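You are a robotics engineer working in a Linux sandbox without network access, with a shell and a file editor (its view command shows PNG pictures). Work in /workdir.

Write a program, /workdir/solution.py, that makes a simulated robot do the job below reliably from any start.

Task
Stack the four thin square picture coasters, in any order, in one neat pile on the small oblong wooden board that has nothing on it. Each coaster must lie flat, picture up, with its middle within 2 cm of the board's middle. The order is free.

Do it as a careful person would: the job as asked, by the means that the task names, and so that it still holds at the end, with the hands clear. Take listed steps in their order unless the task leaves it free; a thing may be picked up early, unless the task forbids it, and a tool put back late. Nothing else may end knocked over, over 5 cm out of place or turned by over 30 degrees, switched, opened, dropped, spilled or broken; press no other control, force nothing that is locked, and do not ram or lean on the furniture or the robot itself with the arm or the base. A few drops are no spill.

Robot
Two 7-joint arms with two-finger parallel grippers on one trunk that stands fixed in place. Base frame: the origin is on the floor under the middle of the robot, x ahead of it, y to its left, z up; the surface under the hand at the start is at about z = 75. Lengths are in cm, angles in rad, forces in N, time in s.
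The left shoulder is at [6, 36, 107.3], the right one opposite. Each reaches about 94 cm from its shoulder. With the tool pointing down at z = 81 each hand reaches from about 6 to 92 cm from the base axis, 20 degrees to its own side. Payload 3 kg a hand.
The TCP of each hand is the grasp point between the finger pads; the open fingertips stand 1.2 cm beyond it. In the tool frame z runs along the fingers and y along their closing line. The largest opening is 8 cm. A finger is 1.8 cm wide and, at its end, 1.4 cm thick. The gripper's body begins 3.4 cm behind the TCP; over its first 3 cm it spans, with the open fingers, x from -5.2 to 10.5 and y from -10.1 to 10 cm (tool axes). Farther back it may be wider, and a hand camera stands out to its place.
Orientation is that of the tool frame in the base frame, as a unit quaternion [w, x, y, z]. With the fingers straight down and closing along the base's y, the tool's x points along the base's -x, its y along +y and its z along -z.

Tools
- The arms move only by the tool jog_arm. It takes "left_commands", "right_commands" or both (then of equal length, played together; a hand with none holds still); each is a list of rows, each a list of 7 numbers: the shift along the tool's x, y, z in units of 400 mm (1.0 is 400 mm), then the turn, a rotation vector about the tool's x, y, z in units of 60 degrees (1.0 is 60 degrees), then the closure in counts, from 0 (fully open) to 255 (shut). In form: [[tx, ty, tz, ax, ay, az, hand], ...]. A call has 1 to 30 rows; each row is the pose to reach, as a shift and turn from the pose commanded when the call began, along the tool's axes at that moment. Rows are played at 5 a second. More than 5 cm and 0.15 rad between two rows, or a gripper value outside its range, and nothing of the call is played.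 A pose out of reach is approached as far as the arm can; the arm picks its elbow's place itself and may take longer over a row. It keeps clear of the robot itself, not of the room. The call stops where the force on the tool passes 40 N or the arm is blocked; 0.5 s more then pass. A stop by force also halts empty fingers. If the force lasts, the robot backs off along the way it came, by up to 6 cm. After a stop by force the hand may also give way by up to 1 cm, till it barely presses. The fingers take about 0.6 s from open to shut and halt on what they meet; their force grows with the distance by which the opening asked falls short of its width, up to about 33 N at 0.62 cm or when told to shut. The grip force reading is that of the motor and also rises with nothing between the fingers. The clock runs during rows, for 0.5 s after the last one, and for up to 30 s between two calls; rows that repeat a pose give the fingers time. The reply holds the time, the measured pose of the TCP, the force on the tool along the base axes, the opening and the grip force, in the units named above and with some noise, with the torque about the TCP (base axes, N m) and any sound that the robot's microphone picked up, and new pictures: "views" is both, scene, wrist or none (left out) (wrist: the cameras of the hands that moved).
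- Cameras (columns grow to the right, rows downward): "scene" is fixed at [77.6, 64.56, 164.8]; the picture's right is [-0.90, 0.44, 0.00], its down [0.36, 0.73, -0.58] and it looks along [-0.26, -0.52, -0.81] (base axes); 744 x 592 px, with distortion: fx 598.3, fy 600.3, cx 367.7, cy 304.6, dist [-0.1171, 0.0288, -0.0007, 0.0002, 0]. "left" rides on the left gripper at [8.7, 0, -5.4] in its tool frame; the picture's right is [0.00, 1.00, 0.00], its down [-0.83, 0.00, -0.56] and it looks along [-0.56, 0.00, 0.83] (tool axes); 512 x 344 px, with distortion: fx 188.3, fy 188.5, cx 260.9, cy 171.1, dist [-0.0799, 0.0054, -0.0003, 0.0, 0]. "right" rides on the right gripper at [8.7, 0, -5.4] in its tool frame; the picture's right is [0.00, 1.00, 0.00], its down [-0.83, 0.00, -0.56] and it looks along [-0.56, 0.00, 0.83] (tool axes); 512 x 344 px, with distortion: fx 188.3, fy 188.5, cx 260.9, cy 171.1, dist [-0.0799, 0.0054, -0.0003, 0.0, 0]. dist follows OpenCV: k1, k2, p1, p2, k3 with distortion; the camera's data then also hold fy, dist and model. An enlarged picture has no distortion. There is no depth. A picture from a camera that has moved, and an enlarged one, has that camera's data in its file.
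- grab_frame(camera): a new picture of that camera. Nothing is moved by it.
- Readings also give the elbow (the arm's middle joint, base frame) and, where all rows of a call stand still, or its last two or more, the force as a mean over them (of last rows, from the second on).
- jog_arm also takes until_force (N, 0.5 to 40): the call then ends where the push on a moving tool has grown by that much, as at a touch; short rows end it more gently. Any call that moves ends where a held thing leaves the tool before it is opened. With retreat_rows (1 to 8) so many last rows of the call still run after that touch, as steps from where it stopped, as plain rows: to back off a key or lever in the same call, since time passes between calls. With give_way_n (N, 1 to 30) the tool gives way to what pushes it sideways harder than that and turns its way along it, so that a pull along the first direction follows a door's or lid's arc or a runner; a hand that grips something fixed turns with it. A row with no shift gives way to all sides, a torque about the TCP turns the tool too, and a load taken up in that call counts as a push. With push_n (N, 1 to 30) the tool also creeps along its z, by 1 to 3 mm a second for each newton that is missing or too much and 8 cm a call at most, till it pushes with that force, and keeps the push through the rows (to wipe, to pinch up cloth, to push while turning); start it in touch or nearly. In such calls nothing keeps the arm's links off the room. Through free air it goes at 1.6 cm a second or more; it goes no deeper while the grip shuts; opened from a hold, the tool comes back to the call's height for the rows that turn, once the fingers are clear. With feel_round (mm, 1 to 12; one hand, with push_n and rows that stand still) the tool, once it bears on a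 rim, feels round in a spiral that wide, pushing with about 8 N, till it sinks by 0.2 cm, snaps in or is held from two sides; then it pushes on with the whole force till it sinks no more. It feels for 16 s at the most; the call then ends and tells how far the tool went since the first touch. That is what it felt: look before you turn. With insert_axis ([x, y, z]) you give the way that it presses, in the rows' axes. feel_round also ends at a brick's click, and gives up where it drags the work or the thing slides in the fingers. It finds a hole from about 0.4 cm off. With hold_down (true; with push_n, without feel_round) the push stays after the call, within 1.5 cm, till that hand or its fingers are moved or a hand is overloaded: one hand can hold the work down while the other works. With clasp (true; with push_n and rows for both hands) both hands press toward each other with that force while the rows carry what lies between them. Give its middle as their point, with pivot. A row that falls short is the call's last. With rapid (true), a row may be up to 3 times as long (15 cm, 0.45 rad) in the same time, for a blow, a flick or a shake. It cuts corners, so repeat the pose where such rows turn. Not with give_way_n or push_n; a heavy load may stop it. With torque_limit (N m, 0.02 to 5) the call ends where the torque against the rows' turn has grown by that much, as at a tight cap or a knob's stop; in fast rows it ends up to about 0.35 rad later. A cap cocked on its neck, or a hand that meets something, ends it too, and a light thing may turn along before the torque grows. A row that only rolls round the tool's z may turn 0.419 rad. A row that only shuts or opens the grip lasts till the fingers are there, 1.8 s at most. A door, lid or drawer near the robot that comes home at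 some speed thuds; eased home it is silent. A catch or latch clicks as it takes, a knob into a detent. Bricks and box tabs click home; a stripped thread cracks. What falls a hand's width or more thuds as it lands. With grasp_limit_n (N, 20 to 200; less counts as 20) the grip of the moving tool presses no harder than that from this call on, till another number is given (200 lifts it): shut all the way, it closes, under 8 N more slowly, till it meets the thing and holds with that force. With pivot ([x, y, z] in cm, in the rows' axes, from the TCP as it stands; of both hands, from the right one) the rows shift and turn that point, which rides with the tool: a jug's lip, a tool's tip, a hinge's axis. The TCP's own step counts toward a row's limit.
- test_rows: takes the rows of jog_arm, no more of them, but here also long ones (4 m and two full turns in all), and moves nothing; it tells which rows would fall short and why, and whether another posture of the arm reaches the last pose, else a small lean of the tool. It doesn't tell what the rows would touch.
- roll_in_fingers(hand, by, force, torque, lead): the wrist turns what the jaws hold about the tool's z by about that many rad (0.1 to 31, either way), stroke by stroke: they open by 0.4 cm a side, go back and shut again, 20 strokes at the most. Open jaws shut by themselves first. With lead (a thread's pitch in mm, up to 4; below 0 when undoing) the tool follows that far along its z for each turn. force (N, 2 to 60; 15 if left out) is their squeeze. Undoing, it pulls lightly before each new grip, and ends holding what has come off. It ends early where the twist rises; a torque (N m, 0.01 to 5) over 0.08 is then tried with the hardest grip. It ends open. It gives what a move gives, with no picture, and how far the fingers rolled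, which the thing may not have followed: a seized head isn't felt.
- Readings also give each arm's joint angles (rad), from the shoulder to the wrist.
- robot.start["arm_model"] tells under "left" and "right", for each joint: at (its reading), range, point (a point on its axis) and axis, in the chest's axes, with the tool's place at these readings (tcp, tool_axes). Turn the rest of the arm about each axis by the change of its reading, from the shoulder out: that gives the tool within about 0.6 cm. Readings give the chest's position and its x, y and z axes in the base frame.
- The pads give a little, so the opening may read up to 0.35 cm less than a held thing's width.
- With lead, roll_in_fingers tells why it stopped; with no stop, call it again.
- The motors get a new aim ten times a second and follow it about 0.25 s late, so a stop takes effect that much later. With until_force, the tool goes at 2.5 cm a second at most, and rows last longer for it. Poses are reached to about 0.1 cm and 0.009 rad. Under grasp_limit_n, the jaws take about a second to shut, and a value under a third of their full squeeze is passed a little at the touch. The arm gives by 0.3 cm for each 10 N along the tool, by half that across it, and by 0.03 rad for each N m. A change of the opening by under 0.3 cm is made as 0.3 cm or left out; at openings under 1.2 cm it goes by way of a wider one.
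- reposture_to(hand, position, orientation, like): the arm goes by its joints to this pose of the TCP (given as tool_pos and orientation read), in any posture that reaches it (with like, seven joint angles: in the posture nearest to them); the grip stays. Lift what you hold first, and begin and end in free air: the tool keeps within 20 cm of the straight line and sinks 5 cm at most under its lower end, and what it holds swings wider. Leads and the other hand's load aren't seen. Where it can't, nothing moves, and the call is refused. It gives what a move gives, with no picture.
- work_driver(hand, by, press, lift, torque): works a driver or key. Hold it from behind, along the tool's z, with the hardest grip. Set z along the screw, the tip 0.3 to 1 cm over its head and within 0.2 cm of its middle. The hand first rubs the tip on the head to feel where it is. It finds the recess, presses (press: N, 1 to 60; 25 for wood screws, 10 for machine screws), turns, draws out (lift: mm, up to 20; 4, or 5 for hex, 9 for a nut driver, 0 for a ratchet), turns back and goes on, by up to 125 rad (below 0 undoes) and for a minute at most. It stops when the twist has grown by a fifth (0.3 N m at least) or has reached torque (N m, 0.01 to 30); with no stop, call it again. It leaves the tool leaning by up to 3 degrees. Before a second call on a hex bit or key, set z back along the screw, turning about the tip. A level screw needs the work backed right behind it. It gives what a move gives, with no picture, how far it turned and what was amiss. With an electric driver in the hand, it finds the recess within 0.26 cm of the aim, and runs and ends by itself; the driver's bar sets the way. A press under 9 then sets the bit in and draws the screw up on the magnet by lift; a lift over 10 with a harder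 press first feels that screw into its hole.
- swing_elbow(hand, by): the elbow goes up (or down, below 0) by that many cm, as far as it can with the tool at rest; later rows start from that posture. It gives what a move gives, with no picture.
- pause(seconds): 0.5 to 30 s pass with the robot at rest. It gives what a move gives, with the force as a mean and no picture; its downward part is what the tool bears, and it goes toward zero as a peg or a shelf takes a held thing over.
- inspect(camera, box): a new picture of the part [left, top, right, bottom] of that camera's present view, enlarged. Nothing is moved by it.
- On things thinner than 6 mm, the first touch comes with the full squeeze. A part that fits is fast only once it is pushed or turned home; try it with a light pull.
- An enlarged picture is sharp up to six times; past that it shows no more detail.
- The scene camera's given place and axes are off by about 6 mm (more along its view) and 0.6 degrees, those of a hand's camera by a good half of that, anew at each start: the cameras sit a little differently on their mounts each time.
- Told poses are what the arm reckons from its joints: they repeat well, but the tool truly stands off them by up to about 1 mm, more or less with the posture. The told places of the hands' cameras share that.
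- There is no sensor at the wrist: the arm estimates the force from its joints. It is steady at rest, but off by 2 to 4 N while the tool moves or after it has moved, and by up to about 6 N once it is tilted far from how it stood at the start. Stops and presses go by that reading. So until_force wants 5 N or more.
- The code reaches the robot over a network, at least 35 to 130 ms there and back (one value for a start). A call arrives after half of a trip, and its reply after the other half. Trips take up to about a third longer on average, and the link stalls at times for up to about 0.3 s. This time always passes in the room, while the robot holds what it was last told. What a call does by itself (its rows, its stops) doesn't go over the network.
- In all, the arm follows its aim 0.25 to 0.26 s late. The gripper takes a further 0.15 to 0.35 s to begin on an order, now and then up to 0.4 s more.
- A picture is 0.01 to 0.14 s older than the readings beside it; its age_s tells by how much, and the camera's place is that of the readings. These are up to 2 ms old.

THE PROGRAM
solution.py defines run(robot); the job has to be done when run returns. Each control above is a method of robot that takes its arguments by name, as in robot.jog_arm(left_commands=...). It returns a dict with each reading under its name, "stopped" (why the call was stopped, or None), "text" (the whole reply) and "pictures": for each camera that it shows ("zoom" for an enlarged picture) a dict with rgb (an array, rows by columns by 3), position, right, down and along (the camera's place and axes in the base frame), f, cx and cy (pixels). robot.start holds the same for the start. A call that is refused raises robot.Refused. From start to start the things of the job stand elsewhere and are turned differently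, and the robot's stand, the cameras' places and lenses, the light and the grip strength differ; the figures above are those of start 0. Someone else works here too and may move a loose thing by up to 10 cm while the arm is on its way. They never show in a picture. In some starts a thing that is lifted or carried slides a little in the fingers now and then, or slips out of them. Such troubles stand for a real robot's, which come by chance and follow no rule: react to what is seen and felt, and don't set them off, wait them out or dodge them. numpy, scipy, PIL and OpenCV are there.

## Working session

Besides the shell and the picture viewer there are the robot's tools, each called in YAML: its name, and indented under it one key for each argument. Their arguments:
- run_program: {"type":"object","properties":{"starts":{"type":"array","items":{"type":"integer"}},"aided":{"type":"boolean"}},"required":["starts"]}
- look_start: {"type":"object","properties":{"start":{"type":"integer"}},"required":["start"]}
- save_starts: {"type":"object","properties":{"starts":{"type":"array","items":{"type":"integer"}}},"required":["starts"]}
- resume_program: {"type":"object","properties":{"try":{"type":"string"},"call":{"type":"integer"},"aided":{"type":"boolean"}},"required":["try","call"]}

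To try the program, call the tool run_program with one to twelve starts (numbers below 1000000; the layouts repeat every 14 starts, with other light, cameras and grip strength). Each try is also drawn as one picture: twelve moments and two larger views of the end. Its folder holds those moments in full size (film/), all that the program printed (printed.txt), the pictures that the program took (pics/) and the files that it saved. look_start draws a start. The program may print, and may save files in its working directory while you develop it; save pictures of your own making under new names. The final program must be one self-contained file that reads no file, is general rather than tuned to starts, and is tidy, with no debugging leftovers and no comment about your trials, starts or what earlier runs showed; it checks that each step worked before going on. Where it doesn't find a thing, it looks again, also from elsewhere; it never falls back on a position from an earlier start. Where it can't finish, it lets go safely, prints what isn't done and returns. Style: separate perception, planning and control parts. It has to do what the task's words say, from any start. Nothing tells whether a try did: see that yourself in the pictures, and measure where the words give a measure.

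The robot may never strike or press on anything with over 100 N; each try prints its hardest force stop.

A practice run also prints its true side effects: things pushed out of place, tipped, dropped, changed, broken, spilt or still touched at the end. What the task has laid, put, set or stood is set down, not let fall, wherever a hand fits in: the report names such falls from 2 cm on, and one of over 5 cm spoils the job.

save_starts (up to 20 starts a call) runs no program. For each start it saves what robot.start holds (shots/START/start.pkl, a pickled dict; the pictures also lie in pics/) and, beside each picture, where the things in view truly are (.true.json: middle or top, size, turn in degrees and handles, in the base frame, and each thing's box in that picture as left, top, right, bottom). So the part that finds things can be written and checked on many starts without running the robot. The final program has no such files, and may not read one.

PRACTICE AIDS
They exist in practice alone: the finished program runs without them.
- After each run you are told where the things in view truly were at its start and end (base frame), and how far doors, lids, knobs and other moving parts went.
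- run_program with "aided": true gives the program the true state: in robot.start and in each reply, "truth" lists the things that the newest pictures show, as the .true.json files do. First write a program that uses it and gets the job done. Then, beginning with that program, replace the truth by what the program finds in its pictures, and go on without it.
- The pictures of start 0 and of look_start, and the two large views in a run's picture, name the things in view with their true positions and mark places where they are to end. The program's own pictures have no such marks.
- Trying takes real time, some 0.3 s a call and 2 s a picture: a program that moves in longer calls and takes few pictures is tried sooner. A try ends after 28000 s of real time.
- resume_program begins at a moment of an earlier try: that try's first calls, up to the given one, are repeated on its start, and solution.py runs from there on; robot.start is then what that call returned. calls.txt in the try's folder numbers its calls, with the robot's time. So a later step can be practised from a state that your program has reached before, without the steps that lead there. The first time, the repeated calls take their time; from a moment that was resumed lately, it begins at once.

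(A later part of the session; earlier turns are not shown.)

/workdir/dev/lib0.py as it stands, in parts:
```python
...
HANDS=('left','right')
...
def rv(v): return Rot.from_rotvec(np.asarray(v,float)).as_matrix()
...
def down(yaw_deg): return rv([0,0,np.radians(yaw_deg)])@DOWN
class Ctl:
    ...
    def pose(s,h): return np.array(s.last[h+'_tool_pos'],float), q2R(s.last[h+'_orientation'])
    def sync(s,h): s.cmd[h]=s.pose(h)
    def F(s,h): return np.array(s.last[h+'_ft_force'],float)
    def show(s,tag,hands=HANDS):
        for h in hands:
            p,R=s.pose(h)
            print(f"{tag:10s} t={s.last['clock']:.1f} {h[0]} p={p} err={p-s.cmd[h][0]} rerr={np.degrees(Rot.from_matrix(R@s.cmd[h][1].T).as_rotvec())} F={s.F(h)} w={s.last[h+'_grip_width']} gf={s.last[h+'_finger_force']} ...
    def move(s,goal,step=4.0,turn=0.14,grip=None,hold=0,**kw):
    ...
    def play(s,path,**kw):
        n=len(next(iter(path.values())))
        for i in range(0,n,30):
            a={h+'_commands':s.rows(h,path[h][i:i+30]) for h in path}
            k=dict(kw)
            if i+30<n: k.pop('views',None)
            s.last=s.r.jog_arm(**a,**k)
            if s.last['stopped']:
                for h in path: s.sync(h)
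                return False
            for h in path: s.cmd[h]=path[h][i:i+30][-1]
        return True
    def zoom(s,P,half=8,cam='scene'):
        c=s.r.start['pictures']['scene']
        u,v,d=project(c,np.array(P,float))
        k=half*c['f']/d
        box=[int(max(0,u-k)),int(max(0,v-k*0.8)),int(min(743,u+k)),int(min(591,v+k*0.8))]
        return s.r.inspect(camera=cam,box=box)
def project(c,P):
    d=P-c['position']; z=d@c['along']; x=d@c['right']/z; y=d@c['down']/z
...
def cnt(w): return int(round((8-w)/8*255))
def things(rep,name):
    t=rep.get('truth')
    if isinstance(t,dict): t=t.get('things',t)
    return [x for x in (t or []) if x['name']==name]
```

View /workdir/my/m.png

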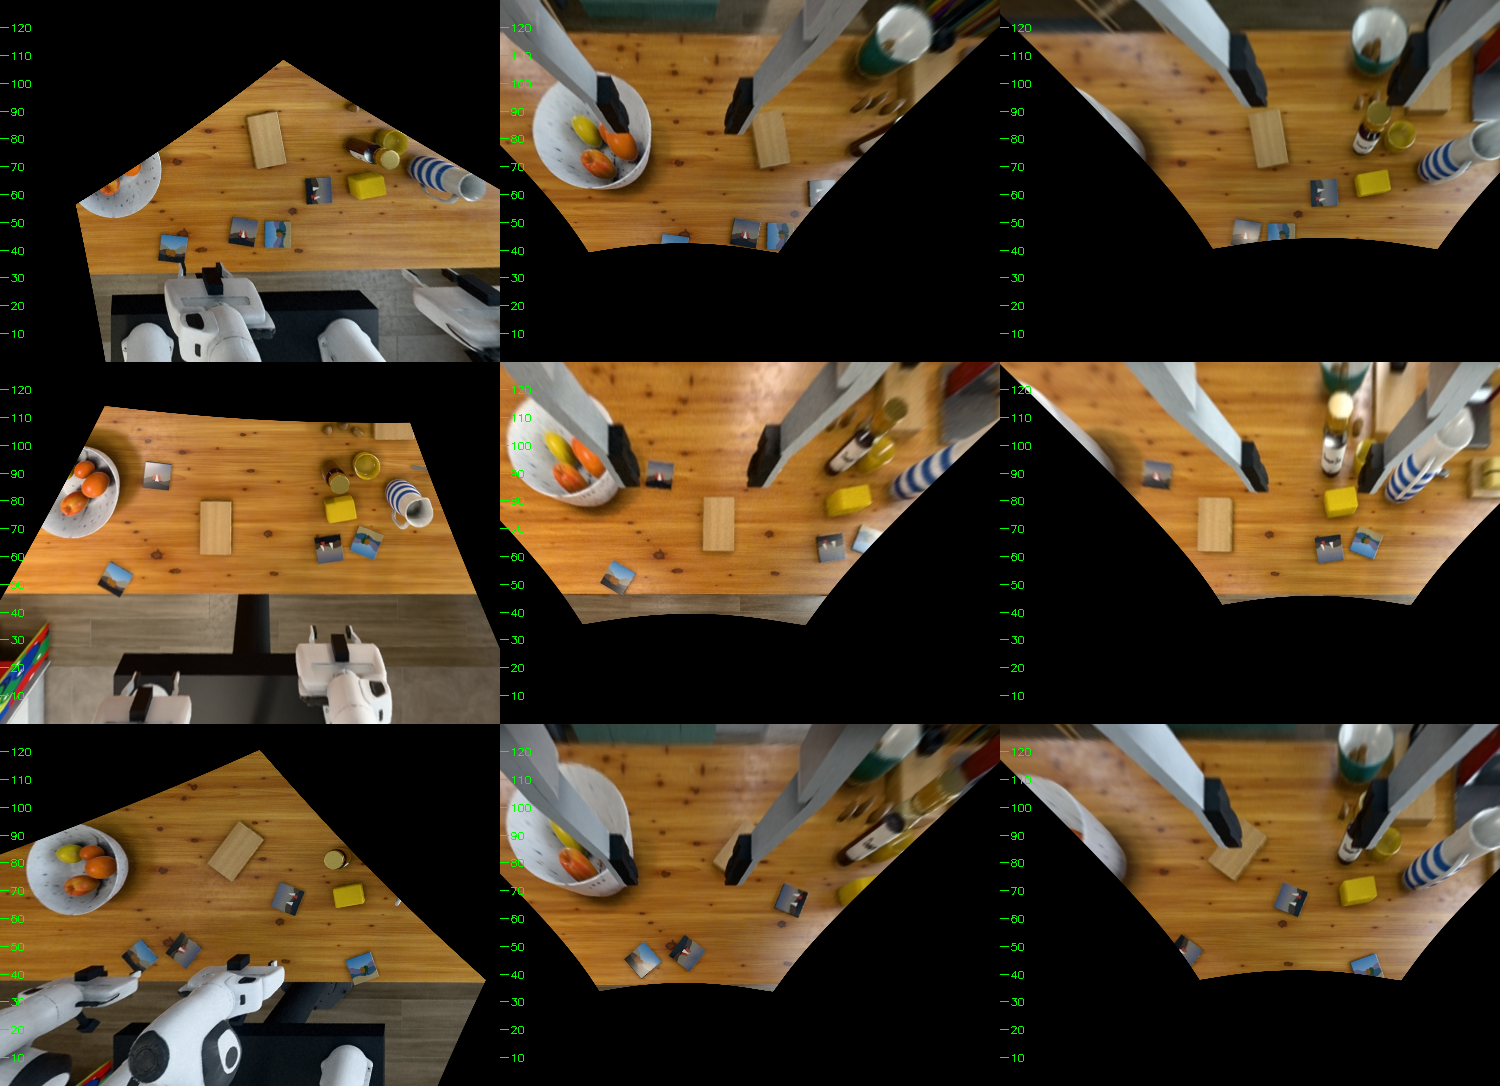

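```bash
cd /workdir/dev && cat >> lib0.py <<'E'
UP=np.array([0,0,1.])
def scoopR(az,th,s):
    az,th=np.radians([az,th]); f=np.array([np.cos(az),np.sin(az),0])
    z=f*np.cos(th)-UP*np.sin(th); n=f*np.sin(th)+UP*np.cos(th); y=s*n
    return np.c_[np.cross(y,z),y,z]
def cs(rep): return [(t['centre'],t['yaw'],t['tilt']) for t in things(rep,'coaster')]
E
cat > e2.py <<'E'
def run(robot):
    c=Ctl(robot)
    h='right'
    first=True
    for th in (45,55,65):
      for y in (-10,10,25):
        for az in (0,25):
          for s in (1,-1):
            R=scoopR(az,th,s); n=s*R[:,1]; z=R[:,2]
            tip=np.array([30.3,y,74.0]); p=tip+4*n-1.2*z
            rows=c.rows(h,[(np.array([45,y,95.]),scoopR(az,90,s)),(p+[3,0,10],R),(p,R)])
            r=robot.test_rows(right_commands=rows)
            if first: print(r); first=False
            print(th,y,az,s,r['text'][:420].replace('\n',' | '))
    # drag test
    C=np.array([45.4,-10.9])
    c.move({h:([*C,82],down(0))},grip={h:cnt(4)})
    c.move({h:([*C,77.2],down(0))})
    c.move({h:([*C,76.5],down(0))},step=0.2); c.show('press',[h])
    c.move({h:([C[0]-5,C[1]-5,76.5],down(0))},step=1,views='scene'); c.show('drag',[h]); print(cs(c.last))
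    c.move({h:([C[0]-8,C[1]-5,76.5],down(30))},step=1,turn=0.08,views='scene'); c.show('drag',[h]); print(cs(c.last))
    c.move({h:([C[0]-8,C[1]-25,76.6],down(0))},step=3,turn=0.1,views='scene'); c.show('drag',[h]); print(cs(c.last))
    c.move({h:([C[0]-8,C[1]-25,85],down(0))})
E
cat lib0.py e2.py > ../solution.py
```

```text
(no output)
```

run_program:
  starts: [4]
  aided: true

```text
start 4: the program ran to its end; ended at 15 s after 43 calls; force stops 1, the hardest at 40 N; side effects: none; picture: runs/003_start4/film.png
truly, at the start (base frame, cm): coaster middle [45.4, -10.9, 75.2], turned -1.0 degrees; fruit board middle [79.6, -6.6, 75.6], turned -169.0 degrees; coaster middle [40.8, 27.0, 75.2], turned -98.0 degrees; coaster middle [60.9, -26.0, 75.2], turned -177.0 degrees; coaster middle [46.4, 1.6, 75.2], turned -100.0 degrees; lid middle [77.0, -39.0, 84.9], turned -100.0 degrees; orange middle [73.3, 42.1, 79.2], turned 134.0 degrees; table sponge middle [63.5, -42.0, 76.7]; damson jam jar middle [77.0, -39.0, 80.1], turned -100.0 degrees; apple middle [67.2, 49.5, 78.9], turned 132.0 degrees; speckled bowl middle [73.2, 47.5, 79.1], turned 90.0 degrees; clementine middle [77.9, 47.0, 78.2], turned 129.0 degrees; lemon middle [77.8, 53.6, 78.5], turned 124.0 degrees; shell dish middle [79.0, -51.0, 76.5], turned 90.0 degrees; walnut middle [91.2, -37.6, 76.3], turned -17.0 degrees; cream jug middle [67.6, -62.2, 81.0], turned 150.0 degrees
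truly, at the end (base frame, cm): coaster middle [40.0, -13.4, 75.2], turned 20.0 degrees; fruit board middle [79.6, -6.6, 75.6], turned -169.0 degrees; coaster middle [40.8, 27.0, 75.2], turned -98.0 degrees; coaster middle [60.9, -26.0, 75.2], turned -177.0 degrees; coaster middle [46.4, 1.6, 75.2], turned -100.0 degrees; table sponge middle [63.5, -42.0, 76.7]; orange middle [73.3, 42.1, 79.2], turned 134.0 degrees; apple middle [67.2, 49.5, 78.9], turned 132.0 degrees; speckled bowl middle [73.2, 47.5, 79.1], turned 90.0 degrees; clementine middle [77.9, 47.0, 78.2], turned 129.0 degrees; lid middle [77.0, -39.0, 84.9], turned -100.0 degrees; damson jam jar middle [77.0, -39.0, 80.1], turned -100.0 degrees; lemon middle [77.8, 53.6, 78.5], turned 124.0 degrees; cream jug middle [67.6, -62.2, 81.0], turned 150.0 degrees
1 every row is in reach
65 -10 25 -1 every row is in reach
65 10 0 1 right hand would fall short: row 1 (row 1: the arm would meet the other arm; short by 0.7 cm and 0.035 rad; another posture of the arm reaches the last pose)
65 10 0 -1 right hand would fall short: row 1 (row 1: the arm would meet the other arm; short by 0.7 cm and 0.035 rad; another posture of the arm reaches the last pose)
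65 10 25 1 right hand would fall short: row 1 (row 1: the arm would meet the other arm; short by 0.8 cm and 0.017 rad; another posture of the arm reaches the last pose)
65 10 25 -1 right hand would fall short: row 1 (row 1: the arm would meet the other arm; short by 0.7 cm and 0.035 rad; another posture of the arm reaches the last pose)
65 25 0 1 right hand would fall short: row 1, 2, 3 (row 1: the arm would meet the other arm; short by 16.2 cm and 0.489 rad; another posture of the arm reaches the last pose)
65 25 0 -1 right hand would fall short: row 1, 2, 3 (row 1: the arm would meet the other arm; short by 16.2 cm and 0.489 rad; another posture of the arm reaches the last pose)
65 25 25 1 right hand would fall short: row 1, 2, 3 (row 1: the arm would meet the other arm; short by 16.2 cm and 0.349 rad; another posture of the arm reaches the last pose)
65 25 25 -1 right hand would fall short: row 1, 2, 3 (row 1: the arm would meet the other arm; short by 16.2 cm and 0.611 rad; another posture of the arm reaches the last pose)
press      t=7.7 r p=[ 45.41 -10.92  76.74] err=[ 0.01 -0.02  0.24] rerr=[0.   0.   0.11] F=[-3.3 -2.3  8.4] w=4.02 gf=0.0 stop=None
drag       t=9.8 r p=[ 40.58 -15.82  76.71] err=[0.18 0.08 0.21] rerr=[ 0.46 -0.23 -0.11] F=[0.9 1.4 7.1] w=4.06 gf=1.5 stop=None
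[([43.8, -12.3, 75.2], 0.0, 0), ([40.8, 27.0, 75.2], -98.0, 0), ([60.9, -26.0, 75.2], -177.0, 0), ([46.4, 1.6, 75.2], -100.0, 0)]
drag       t=11.9 r p=[ 37.57 -15.85  76.73] err=[0.17 0.05 0.23] rerr=[ 0.14 -0.08  0.02] F=[1.9 2.4 8.6] w=3.98 gf=0.0 stop=None
[([40.1, -11.3, 75.2], 19.0, 0), ([40.8, 27.0, 75.2], -98.0, 0), ([60.9, -26.0, 75.2], -177.0, 0), ([46.4, 1.6, 75.2], -100.0, 0)]
drag       t=13.1 r p=[ 37.3  -21.28  76.72] err=[0. 0. 0.] rerr=[0. 0. 0.] F=[-0.9 -0.4  2. ] w=3.98 gf=0.1 stop=stopped in row 4 (right hand): the force on the tool passed its limit at 40 N (the readings are from after the stop); the commanded pose is now the measured one
[([40.0, -13.4, 75.2], 20.0, 0), ([40.8, 27.0, 75.2], -98.0, 0), ([60.9, -26.0, 75.2], -177.0, 0), ([46.4, 1.6, 75.2], -100.0, 0)]
```

```bash
cd /workdir; cut -c1-330 runs/003_start4/printed.txt | head -40
```

```text
{'stopped': None, 'text': 'every row is in reach', 'every row is in reach': '', 'truth': [{'name': 'coaster', 'centre': [45.4, -10.9, 75.2], 'size': [9.5, 9.5, 0.5], 'yaw': -1.0, 'tilt': 0, 'foot_top_z': [75.0, 75.5]}, {'name': 'fruit board', 'centre': [79.6, -6.6, 75.6], 'size': [19.0, 11.0, 1.2], 'yaw': -169.0, 'tilt': 0, 'foo
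45 -10 0 1 every row is in reach
45 -10 0 -1 every row is in reach
45 -10 25 1 every row is in reach
45 -10 25 -1 every row is in reach
45 10 0 1 right hand would fall short: row 1, 2, 3 (row 1: the arm would meet the other arm; short by 0.7 cm and 0.035 rad; another posture of the arm reaches the last pose)
45 10 0 -1 right hand would fall short: row 1 (row 1: the arm would meet the other arm; short by 0.7 cm and 0.035 rad; another posture of the arm reaches the last pose)
45 10 25 1 right hand would fall short: row 1 (row 1: the arm would meet the other arm; short by 0.8 cm and 0.017 rad; another posture of the arm reaches the last pose)
45 10 25 -1 right hand would fall short: row 1 (row 1: the arm would meet the other arm; short by 0.7 cm and 0.035 rad; another posture of the arm reaches the last pose)
45 25 0 1 right hand would fall short: row 1, 2, 3 (row 1: the arm would meet the other arm; short by 16.2 cm and 0.489 rad; another posture of the arm reaches the last pose)
45 25 0 -1 right hand would fall short: row 1, 2, 3 (row 1: the arm would meet the other arm; short by 16.2 cm and 0.489 rad; another posture of the arm reaches the last pose)
45 25 25 1 right hand would fall short: row 1, 2, 3 (row 1: the arm would meet the other arm; short by 16.2 cm and 0.349 rad; another posture of the arm reaches the last pose)
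45 25 25 -1 right hand would fall short: row 1, 2, 3 (row 1: the arm would meet the other arm; short by 16.2 cm and 0.611 rad; another posture of the arm reaches the last pose)
55 -10 0 1 every row is in reach
55 -10 0 -1 every row is in reach
55 -10 25 1 every row is in reach
55 -10 25 -1 every row is in reach
55 10 0 1 right hand would fall short: row 1, 2, 3 (row 1: the arm would meet the other arm; short by 0.7 cm and 0.035 rad; another posture of the arm reaches the last pose)
55 10 0 -1 right hand would fall short: row 1 (row 1: the arm would meet the other arm; short by 0.7 cm and 0.035 rad; another posture of the arm reaches the last pose)
55 10 25 1 right hand would fall short: row 1 (row 1: the arm would meet the other arm; short by 0.8 cm and 0.017 rad; another posture of the arm reaches the last pose)
55 10 25 -1 right hand would fall short: row 1 (row 1: the arm would meet the other arm; short by 0.7 cm and 0.035 rad; another posture of the arm reaches the last pose)
55 25 0 1 right hand would fall short: row 1, 2, 3 (row 1: the arm would meet the other arm; short by 16.2 cm and 0.489 rad; another posture of the arm reaches the last pose)
55 25 0 -1 right hand would fall short: row 1, 2, 3 (row 1: the arm would meet the other arm; short by 16.2 cm and 0.489 rad; another posture of the arm reaches the last pose)
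55 25 25 1 right hand would fall short: row 1, 2, 3 (row 1: the arm would meet the other arm; short by 16.2 cm and 0.349 rad; another posture of the arm reaches the last pose)
55 25 25 -1 right hand would fall short: row 1, 2, 3 (row 1: the arm would meet the other arm; short by 16.2 cm and 0.611 rad; another posture of the arm reaches the last pose)
65 -10 0 1 every row is in reach
65 -10 0 -1 every row is in reach
65 -10 25 1 every row is in reach
65 -10 25 -1 every row is in reach
65 10 0 1 right hand would fall short: row 1 (row 1: the arm would meet the other arm; short by 0.7 cm and 0.035 rad; another posture of the arm reaches the last pose)
65 10 0 -1 right hand would fall short: row 1 (row 1: the arm would meet the other arm; short by 0.7 cm and 0.035 rad; another posture of the arm reaches the last pose)
65 10 25 1 right hand would fall short: row 1 (row 1: the arm would meet the other arm; short by 0.8 cm and 0.017 rad; another posture of the arm reaches the last pose)
65 10 25 -1 right hand would fall short: row 1 (row 1: the arm would meet the other arm; short by 0.7 cm and 0.035 rad; another posture of the arm reaches the last pose)
65 25 0 1 right hand would fall short: row 1, 2, 3 (row 1: the arm would meet the other arm; short by 16.2 cm and 0.489 rad; another posture of the arm reaches the last pose)
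65 25 0 -1 right hand would fall short: row 1, 2, 3 (row 1: the arm would meet the other arm; short by 16.2 cm and 0.489 rad; another posture of the arm reaches the last pose)
65 25 25 1 right hand would fall short: row 1, 2, 3 (row 1: the arm would meet the other arm; short by 16.2 cm and 0.349 rad; another posture of the arm reaches the last pose)
65 25 25 -1 right hand would fall short: row 1, 2, 3 (row 1: the arm would meet the other arm; short by 16.2 cm and 0.611 rad; another posture of the arm reaches the last pose)
press      t=7.7 r p=[ 45.41 -10.92  76.74] err=[ 0.01 -0.02  0.24] rerr=[0.   0.   0.11] F=[-3.3 -2.3  8.4] w=4.02 gf=0.0 stop=None
drag       t=9.8 r p=[ 40.58 -15.82  76.71] err=[0.18 0.08 0.21] rerr=[ 0.46 -0.23 -0.11] F=[0.9 1.4 7.1] w=4.06 gf=1.5 stop=None
[([43.8, -12.3, 75.2], 0.0, 0), ([40.8, 27.0, 75.2], -98.0, 0), ([60.9, -26.0, 75.2], -177.0, 0), ([46.4, 1.6, 75.2], -100.0, 0)]
```

```bash
cd /workdir; ls runs/003_start4/film runs/003_start4/pics; tail -8 runs/003_start4/calls.txt | cut -c1-400;  ls -l --time-style=full-iso runs/003_start4/ runs/003_start4/pics runs/002_start0 | cut -c24-
```

```text
runs/003_start4/film:
00_0s.png
01_0s.png
02_5s.png
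03_5s.png
04_10s.png
05_10s.png
06_12s.png
07_12s.png
08_13s.png
09_13s.png
10_15s.png
11_15s.png

runs/003_start4/pics:
000_left.json
000_left.png
000_right.json
000_right.png
000_scene.json
000_scene.png
041_scene.json
041_scene.png
042_scene.json
042_scene.png
043_scene.json
043_scene.png
36 3.1 s test_rows
37 5.3 s jog_arm
38 6.3 s jog_arm
39 7.7 s jog_arm
40 9.8 s jog_arm
41 11.9 s jog_arm
42 13.1 s jog_arm
43 14.8 s jog_arm


t     542 1970-01-01 00:00:00.000000000 +0000 calls.txt
t    4096 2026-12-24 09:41:03.804631655 +0000 film
t 1410591 1970-01-01 00:00:00.000000000 +0000 film.png
t    4096 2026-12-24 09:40:07.377653776 +0000 pics
t    6595 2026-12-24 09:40:02.884634390 +0000 printed.txt
t    5510 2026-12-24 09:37:08.566505624 +0000 solution.py



t     797 1970-01-01 00:00:00.000000000 +0000 calls.txt
t    4096 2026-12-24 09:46:51.572616037 +0000 film
t 1111712 1970-01-01 00:00:00.000000000 +0000 film.png
t    4096 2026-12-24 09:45:50.865678223 +0000 pics
t    7902 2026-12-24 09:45:50.888618762 +0000 printed.txt
t    4863 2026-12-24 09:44:16.075937582 +0000 solution.py



t    267 1970-01-01 00:00:00.000000000 +0000 000_left.json
t 259805 1970-01-01 00:00:00.000000000 +0000 000_left.png
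t    269 1970-01-01 00:00:00.000000000 +0000 000_right.json
t 225953 1970-01-01 00:00:00.000000000 +0000 000_right.png
t    274 1970-01-01 00:00:00.000000000 +0000 000_scene.json
t 693613 1970-01-01 00:00:00.000000000 +0000 000_scene.png
t    274 1970-01-01 00:00:00.000000000 +0000 041_scene.json
t 691918 1970-01-01 00:00:00.000000000 +0000 041_scene.png
t    274 1970-01-01 00:00:00.000000000 +0000 042_scene.json
t 692532 1970-01-01 00:00:00.000000000 +0000 042_scene.png
t    274 1970-01-01 00:00:00.000000000 +0000 043_scene.json
t 692086 1970-01-01 00:00:00.000000000 +0000 043_scene.png
```

View /workdir/runs/003_start4/film.png

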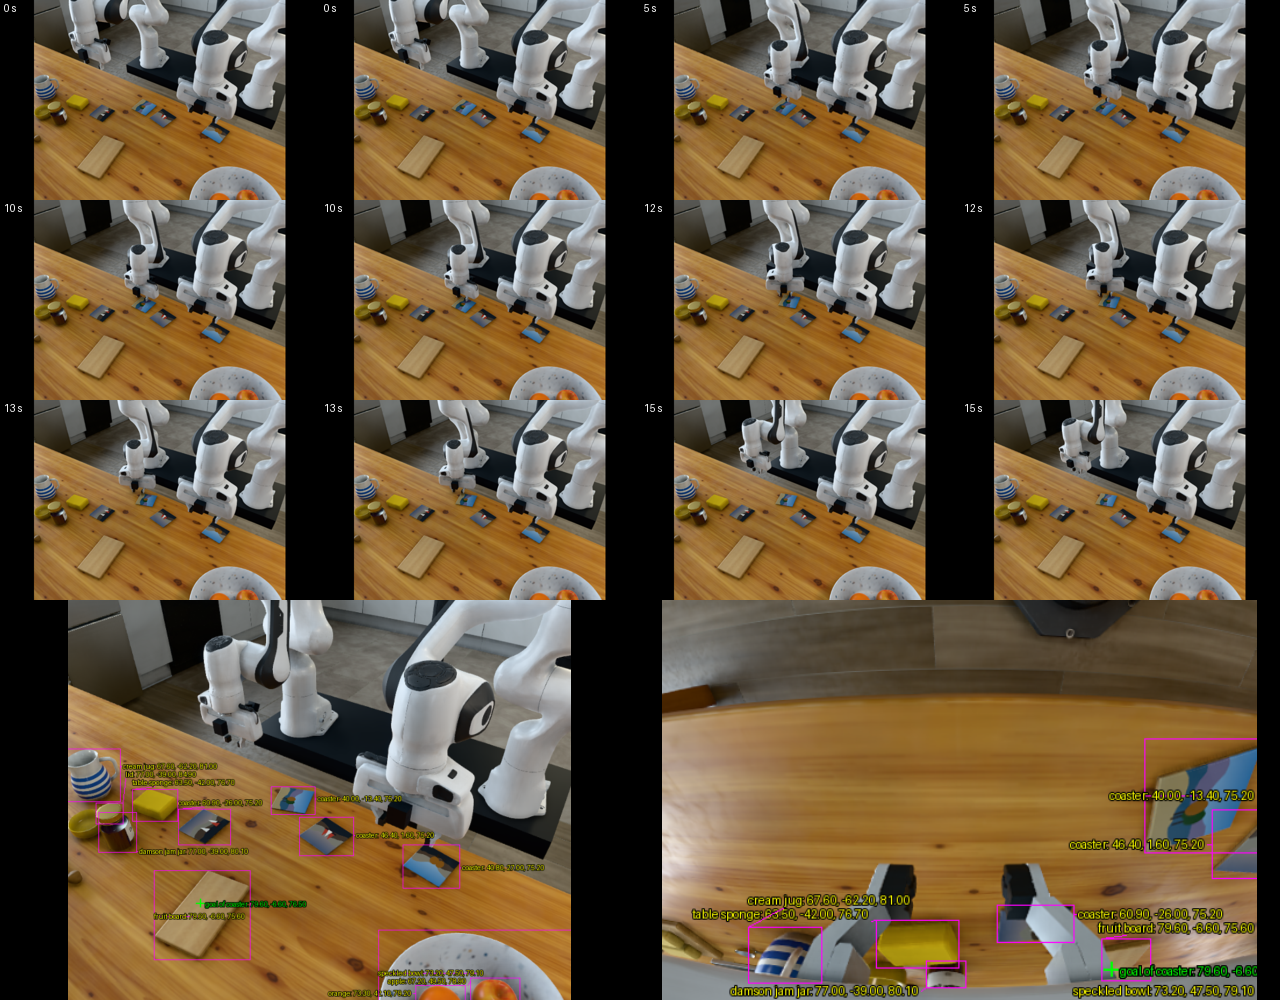

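```bash
cd /workdir/dev && cat > e3.py <<'E'
def run(robot):
    c=Ctl(robot)
    h='right'
    c.move({'left':([45,45,100],down(0))})
    def near(C):
        return min(things(c.last,'coaster'),key=lambda t:np.linalg.norm(np.array(t['centre'][:2])-C))
    C=np.array([66.7,-14.7])
    # fingertip shape by touching the table
    for w,ax,ay in [(0,0,0),(0,0,15),(0,0,30),(0,0,45),(0,0,60),(0,12,0),(0,24,0),(8,20,0),(8,40,0)]:
        R=down(0)@rv(np.radians([ax,-ay,0]))
        if ax: R=down(-90)@rv(np.radians([-ax,0,0]))
        low=max(-(R@np.array([sx*0.9,sy*(w/2+1.4),1.2]))[2] for sx in(1,-1) for sy in (1,-1))
        c.move({h:([55,-15,75+low+2],R)},grip={h:cnt(w)})
        c.move({h:([55,-15,75+low+0.2],R)},step=0.6)
        c.move({h:([55,-15,75+low-0.45],R)},step=0.15)
        p,Rm=c.pose(h)
        print('shape',w,ax,ay,'box',round(low,2),'meas',round(p[2]-75,2),'dirn',np.round(-Rm[2],3),c.F(h),c.last['right_grip_width'],c.last['stopped'])
        c.move({h:([55,-15,75+low+4],R)})
    c.move({h:([*C,84],down(0))})
    for (w,ay,depth,step) in [(4,0,0.1,0.3),(4,0,0.3,0.3),(4,0,0.6,0.3),(4,0,0.3,1.0),(0,0,0.3,0.3),(4,30,0.1,0.3),(4,30,0.3,0.3),(4,30,0.3,1.0),(4,12,0.3,0.3),(0,45,0.3,0.3)]:
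        R=down(0)@rv(np.radians([0,-ay,0]))
        for d in ([-2.4,0],[2.4,0],[0,1.5],[0,-1.5]):
            t=near(C); C=np.array(t['centre'][:2]); y0=t['yaw']
            c.move({h:([*C,77.6],R)},grip={h:cnt(w)})
            if d[0]<0:
                c.move({h:([*C,76.3],R)},step=0.15,until_force=5); zt=c.pose(h)[0][2]
            c.move({h:([*C,zt-depth],R)},step=0.3); F0=c.F(h)
            c.move({h:([*(C+d),zt-depth],R)},step=step,**({'views':'scene'} if (w,ay,depth,d[0])==(4,0,0.1,2.4) else {}))
            t=near(C)
            print((w,ay,depth,step),d,'zt',zt,'moved',np.array(t['centre'][:2])-C,t['yaw']-y0,'F0',F0,'F',c.F(h),'err',c.pose(h)[0]-c.cmd[h][0],c.last['stopped'])
            c.move({h:([*(C+d),77.6],R)})
    c.move({h:([*C,90],down(0))})
E
cat lib0.py e3.py > ../solution.py
```

```text
(no output)
```

run_program:
  starts: [8]
  aided: true

```text
start 8: the program ran to its end; ended at 254 s after 209 calls; force stops 1, the hardest at 40 N; side effects: none; picture: runs/004_start8/film.png
truly, at the start (base frame, cm): coaster middle [41.8, -41.6, 75.2], turned -70.0 degrees; fruit board middle [83.8, 3.8, 75.6], turned 143.0 degrees; coaster middle [45.4, 38.4, 75.2], turned -139.0 degrees; coaster middle [66.7, -14.7, 75.2], turned -22.0 degrees; coaster middle [47.9, 22.6, 75.2], turned 142.0 degrees; table sponge middle [68.5, -37.0, 76.7]; lid middle [82.0, -34.0, 84.9], turned -100.0 degrees; damson jam jar middle [82.0, -34.0, 80.1], turned -100.0 degrees; orange middle [78.3, 47.1, 79.2], turned 134.0 degrees; apple middle [72.2, 54.5, 78.9], turned 132.0 degrees; speckled bowl middle [78.2, 52.5, 79.1], turned 90.0 degrees
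truly, at the end (base frame, cm): coaster middle [41.8, -41.6, 75.2], turned -70.0 degrees; fruit board middle [83.8, 3.8, 75.6], turned 143.0 degrees; coaster middle [45.4, 38.4, 75.2], turned -139.0 degrees; coaster middle [66.7, -14.7, 75.2], turned -22.0 degrees; coaster middle [47.9, 22.6, 75.2], turned 142.0 degrees; lid middle [82.0, -34.0, 84.9], turned -100.0 degrees; damson jam jar middle [82.0, -34.0, 80.1], turned -100.0 degrees; table sponge middle [68.5, -37.0, 76.7]; walnut middle [96.2, -32.6, 76.3], turned -17.0 degrees; apple middle [72.2, 54.5, 78.9], turned 132.0 degrees; shell dish middle [84.0, -46.0, 76.5], turned 90.0 degrees; walnut middle [97.6, -38.0, 76.3], turned -67.0 degrees; orange middle [78.3, 47.1, 79.2], turned 134.0 degrees; speckled bowl middle [78.2, 52.5, 79.1], turned 90.0 degrees; walnut middle [95.3, -43.0, 76.3], turned -117.0 degrees; clementine middle [82.9, 52.0, 78.2], turned 129.0 degrees
0.5] F [-0.6  1.  -0.4] err [-0.07 -0.13  1.79] None
(4, 30, 0.1, 0.3) [-2.4, 0] zt 78.12 moved [0. 0.] 0.0 F0 [ 0.5 -0.3 -1.6] F [ 2.8  0.1 -1.7] err [ 0.03 -0.01  2.45] None
(4, 30, 0.1, 0.3) [2.4, 0] zt 78.12 moved [0. 0.] 0.0 F0 [ 0.4 -0.1 -1.2] F [-0.1 -0.4 -1.6] err [-0.2  -0.1   1.13] None
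(4, 30, 0.1, 0.3) [0, 1.5] zt 78.12 moved [0. 0.] 0.0 F0 [-0.3  1.6 -0.8] F [-0.3 -1.  -2.1] err [-0.04 -0.1   1.78] None
(4, 30, 0.1, 0.3) [0, -1.5] zt 78.12 moved [0. 0.] 0.0 F0 [-0.5 -0.9 -0.2] F [-0.2 -0.6 -2.3] err [-0.06 -0.12  1.76] None
(4, 30, 0.3, 0.3) [-2.4, 0] zt 78.06 moved [0. 0.] 0.0 F0 [ 1.9  0.4 -2. ] F [-0.7  0.8 -1.6] err [-0.06 -0.03  2.38] None
(4, 30, 0.3, 0.3) [2.4, 0] zt 78.06 moved [0. 0.] 0.0 F0 [-0.1  0.3 -1.7] F [ 0.4 -1.1 -1.9] err [-0.19 -0.09  1.14] None
(4, 30, 0.3, 0.3) [0, 1.5] zt 78.06 moved [0. 0.] 0.0 F0 [-2.4 -0.6 -1.5] F [-0.4  0.7 -0.9] err [-0.11 -0.07  1.75] None
(4, 30, 0.3, 0.3) [0, -1.5] zt 78.06 moved [0. 0.] 0.0 F0 [ 2.5 -1.5 -0.4] F [-1.1 -0.1  0.2] err [-0.14 -0.07  1.75] None
(4, 30, 0.3, 1.0) [-2.4, 0] zt 78.06 moved [0. 0.] 0.0 F0 [ 0.1  0.2 -1.8] F [ 0.5 -0.6 -0.6] err [-0.02 -0.06  2.38] None
(4, 30, 0.3, 1.0) [2.4, 0] zt 78.06 moved [0. 0.] 0.0 F0 [ 0.6  2.1 -1.6] F [ 0.3  1.1 -1.2] err [-0.23 -0.09  1.1 ] None
(4, 30, 0.3, 1.0) [0, 1.5] zt 78.06 moved [0. 0.] 0.0 F0 [ 0.  -1.4 -2.1] F [-0.8 -0.9 -0.9] err [-0.11 -0.05  1.75] None
(4, 30, 0.3, 1.0) [0, -1.5] zt 78.06 moved [0. 0.] 0.0 F0 [0.  1.7 0.6] F [-0.3  1.4 -1.5] err [-0.12 -0.05  1.75] None
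(4, 12, 0.3, 0.3) [-2.4, 0] zt 78.13 moved [0. 0.] 0.0 F0 [-2.1 -0.6 -0.6] F [-0.3  0.6 -0.9] err [-0.01 -0.02  2.36] None
(4, 12, 0.3, 0.3) [2.4, 0] zt 78.13 moved [0. 0.] 0.0 F0 [-0.6 -1.6 -2.6] F [-0.5  0.4 -2.7] err [-0.12 -0.07  1.1 ] None
(4, 12, 0.3, 0.3) [0, 1.5] zt 78.13 moved [0. 0.] 0.0 F0 [-0.2  0.7 -0.6] F [-0.3 -1.4 -0.3] err [-0.07 -0.05  1.68] None
(4, 12, 0.3, 0.3) [0, -1.5] zt 78.13 moved [0. 0.] 0.0 F0 [-0.7 -1.9 -0.8] F [-1.9  2.  -0.7] err [-0.08 -0.08  1.83] None
(0, 45, 0.3, 0.3) [-2.4, 0] zt 78.12 moved [0. 0.] 0.0 F0 [ 1.4 -0.5 -1.5] F [ 1.2  0.7 -1.8] err [ 0.03 -0.06  2.41] None
(0, 45, 0.3, 0.3) [2.4, 0] zt 78.12 moved [0. 0.] 0.0 F0 [ 1.3 -0.6 -2.1] F [ 0.9  0.2 -3.1] err [-0.21 -0.11  1.13] None
(0, 45, 0.3, 0.3) [0, 1.5] zt 78.12 moved [0. 0.] 0.0 F0 [ 1.  -0.2 -2.5] F [-0.6 -1.4 -2.2] err [-0.04 -0.09  1.76] None
(0, 45, 0.3, 0.3) [0, -1.5] zt 78.12 moved [0. 0.] 0.0 F0 [-0.4  1.  -0.7] F [-0.3 -0.2 -1.9] err [-0.1  -0.02  1.76] None
```

```bash
cd /workdir; head -10 runs/004_start8/printed.txt
```

```text
shape 0 0 0 box 1.2 meas 1.23 dirn [-0. -0.  1.] [-7.5 -2.8 11.6] 0.0 None
shape 0 0 15 box 1.39 meas 1.44 dirn [0.26 0.   0.97] [-1.5 -0.4 -0.6] 0.0 stopped in row 3 (right hand): the force on the tool passed its limit at 40 N (the readings are from after the stop); the commanded pose is now the measured one
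shape 0 0 30 box 1.49 meas 1.51 dirn [ 0.5  -0.01  0.86] [-4.2 -3.3 10. ] 0.0 None
shape 0 0 45 box 1.48 meas 3.02 dirn [ 0.66 -0.    0.75] [ 1.   0.  -2.7] 0.0 None
shape 0 0 60 box 1.38 meas 6.04 dirn [0.7  0.01 0.71] [ 0.5  0.6 -1.3] 0.0 None
shape 0 12 0 box 1.46 meas 5.93 dirn [0.01 0.06 1.  ] [ 0.8 -0.6  0.3] 0.0 None
shape 0 24 0 box 1.67 meas 6.17 dirn [ 0.01 -0.15  0.99] [0.3 1.1 0. ] 0.0 None
shape 8 20 0 box 2.97 meas 7.45 dirn [ 0.01 -0.08  1.  ] [-1.9  0.8  0.7] 7.99 None
shape 8 40 0 box 4.39 meas 8.77 dirn [ 0.01 -0.42  0.91] [-0.5  1.3 -1.3] 7.99 None
(4, 0, 0.1, 0.3) [-2.4, 0] zt 78.16 moved [0. 0.] 0.0 F0 [-0.3 -0.7 -2.3] F [-0.7  0.5 -1.1] err [ 0.03 -0.05  2.36] None
```

```bash
cd /workdir/dev && python3 - <<'E'
s=open('lib0.py').read()
s=s.replace("""            for h in path: s.cmd[h]=path[h][i:i+30][-1]
""","""            for h in path: s.cmd[h]=path[h][i:i+30][-1]
            extra=[l for l in s.last['text'].split('\\n') if not l.startswith(('clock','left_','right_','chest','left joints','right joints'))]
            if extra: print('   NOTE',extra)
            for h in path:
                p,R=s.pose(h)
                if np.linalg.norm(p-s.cmd[h][0])>1.0 or Rot.from_matrix(R.T@s.cmd[h][1]).magnitude()>0.04 or any('short' in l for l in extra):
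                    s.show('RESYNC',[h]); print(s.last[h+'_joint angles']); s.sync(h)
""")
open('lib0.py','w').write(s)
E
cat > e4.py <<'E'
def near(c,C):
    return min(things(c.last,'coaster'),key=lambda t:np.linalg.norm(np.array(t['centre'][:2])-C))
def friction(c):
    h='right'
    C=np.array([66.7,-14.7])
    c.move({h:([*C,84],down(0)),'left':([45,45,100],down(0))})
    for (w,ay,depth,step,d) in [(4,0,0.1,0.3,[-2.4,0]),(4,0,0.3,0.3,[-2.4,0]),(4,0,0.55,0.3,[-2.4,0]),(4,18,0.1,0.3,[-2.4,0]),(4,18,0.3,0.3,[-2.4,0]),(4,18,0.2,0.8,[-2.4,0]),(4,18,0.2,0.3,[0,1.5])]:
        R=down(0)@rv(np.radians([0,-ay,0]))
        t=near(c,C); C=np.array(t['centre'][:2]); y0=t['yaw']
        zt=75.53+max(-(R@np.array([sx*0.9,0,1.2]))[2] for sx in(1,-1))
        c.move({h:([*C,zt+0.4],R)},grip={h:cnt(w)})
        n=int(round(np.linalg.norm(d)/step))
        path=[(np.array([*C,z]),R) for z in np.linspace(zt+0.2,zt-depth,6)]+[(np.array([*(C+np.array(d)*k/n),zt-depth]),R) for k in range(n+1)]
        c.play({h:path},views='wrist')
        t=near(c,C)
        print((w,ay,depth,step),d,'zt',round(zt,2),'moved',np.array(t['centre'][:2])-C,t['yaw']-y0,'F',c.F(h),'err',c.pose(h)[0]-c.cmd[h][0],c.last['stopped'])
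        c.move({h:(c.cmd[h][0]+[0,0,1],R)})
    c.move({h:([*C,90],down(0))})
def clasp(c):
    C=np.array([56.4,-13.0]); a=np.radians(93); u=np.array([np.cos(a),np.sin(a),0])
    def poses(gap,z,lean):
        out={}
        for h,sg in (('left',1),('right',-1)):
            R=down(3-sg*90)@rv(np.radians([0,-lean,0]))
            tip=np.array([*C,z])+sg*u*(4.75+gap)
            out[h]=(tip-R@np.array([-0.9,0,1.2])+UP*1.8*np.sin(np.radians(lean)),R)
        return out
    c.move(poses(14,90,6),grip={'left':cnt(4),'right':cnt(4)}); c.show('pre')
    for lean in (0,3,6,9):
        g=poses(-0.2,75.1,lean)
        print(lean,c.r.test_rows(**{h+'_commands':c.rows(h,[g[h]]) for h in HANDS})['text'])
    c.move(poses(1,77,7)); c.show('near')
    c.move(poses(1,75.1,7),step=0.4); c.show('down')
    c.move(poses(-0.12,75.1,7),step=0.15,views='both'); c.show('squeeze'); print(near(c,C))
    c.move(poses(-0.12,76.6,7),step=0.3,views='wrist'); c.show('lift'); print(near(c,C))
    C=C+[4,0]
    c.move(poses(-0.12,76.6,7),step=1,views='wrist'); c.show('carry'); print(near(c,C))
    c.move(poses(-0.12,75.15,7),step=0.3)
    c.move(poses(1,75.15,7),step=0.3)
    c.move(poses(8,90,7))
def scoop(c):
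    h='right'; xe=41.5; y=17.8
    c.move({'left':([15,75,105],down(60)),h:([53.5,-10,95],down(0))})
    c.move({h:([53.5,y,80],down(0))},grip={h:cnt(4)})
    c.move({h:([53.5,y,76.4],down(0))},step=1)
    c.move({h:([xe+2.2+5.65,y,76.4],down(0))},step=0.4,views='wrist'); t=near(c,[xe+2,y]); print('pushed',t)
    c.move({h:([xe+2.2+6.2,y,78],down(0))})
    C=np.array([*t['centre'][:2],75.]); az=(t['yaw']+45)%90-45; s=-1
    def pose(E,az,al,th,w,d):
        R=scoopR(az,th,s); f=np.array([np.cos(np.radians(az)),np.sin(np.radians(az)),0]); al=np.radians(al)
        B=E+9.5*(-np.cos(al)*f+np.sin(al)*UP)
        return B+w/2*s*R[:,1]+(d-1.2)*R[:,2],R
    f=np.array([np.cos(np.radians(az)),np.sin(np.radians(az)),0]); E=C+4.75*f
    d=1.6
    p,R=pose(E,az,0,48,8,d)
    c.move({h:(p-3*f+10*UP,scoopR(az,80,s))},grip={h:0})
    c.move({h:(p-3*f+4*UP,R)})
    c.move({h:(p-3*f-0.6*UP,R)}); c.show('behind',[h]); print(c.last[h+'_joint angles'])
    c.move({h:(p-0.6*UP,R)},step=0.8); c.zoom(E-6*f+2*UP,11)
    c.play({h:[pose(E,az,al,48-6*al/42,8,d) for al in np.linspace(0,42,15)]}); c.zoom(E-6*f+2*UP,11); print('tilted',near(c,C[:2]))
    def play(seq,**kw):
        rows=c.rows(h,[q[0] for q in seq])
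        for r,q in zip(rows,seq): r[6]=cnt(q[1])
        c.last=c.r.jog_arm(**{h+'_commands':rows},**kw); c.cmd[h]=seq[-1][0]; c.grip[h]=rows[-1][6]
        if c.last['stopped']: print(c.last['stopped']); c.sync(h)
    play([(pose(E,az,42,42,max(w,0.5),d),w) for w in list(np.linspace(7.5,0,16))+[0,0]]); c.show('closed',[h]); c.zoom(E-6*f+2*UP,11); print('closed',near(c,C[:2]))
    c.move({h:pose(E+3*UP,az,42,42,0.5,d)},step=1,views='wrist'); c.show('lifted',[h]); print('lifted',near(c,C[:2]))
    b=things(c.r.start,'fruit board')[0]; az=(b['yaw']+45)%90-45
    f=np.array([np.cos(np.radians(az)),np.sin(np.radians(az)),0]); C=np.array([*b['centre'][:2],76.2]); E=C+4.75*f
    c.move({h:pose(E+1.5*UP,az,42,42,0.5,d)},step=2.5)
    c.move({h:pose(E+0.1*UP,az,42,42,0.5,d)},step=0.4); c.show('set',[h]); c.zoom(E-6*f+2*UP,11); print('set',near(c,C[:2]))
    play([(pose(E,az,42-(w-0.5)*2,42,w,d),w) for w in list(np.linspace(1,8,15))+[8]]); c.zoom(E-6*f+2*UP,11); print('opened',near(c,C[:2]))
    c.play({h:[pose(E,az,27-21*k,42+13*k,8,d-1.2*k) for k in np.linspace(0,1,14)]}); c.show('low',[h]); c.zoom(E-6*f+2*UP,11); print('lowered',near(c,C[:2]))
    c.move({h:(c.cmd[h][0]-1.5*f,None)},step=0.2); c.zoom(E-6*f+2*UP,11); print('out',near(c,C[:2]),b)
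    c.move({h:(c.cmd[h][0]-1*f+10*UP,None)})
def run(robot):
    c=Ctl(robot)
    {50.27:friction,48.19:clasp,49.03:scoop}[robot.start['left_tool_pos'][0]](c)
E
cat lib0.py e4.py > ../solution.py
```

```text
(no output)
```

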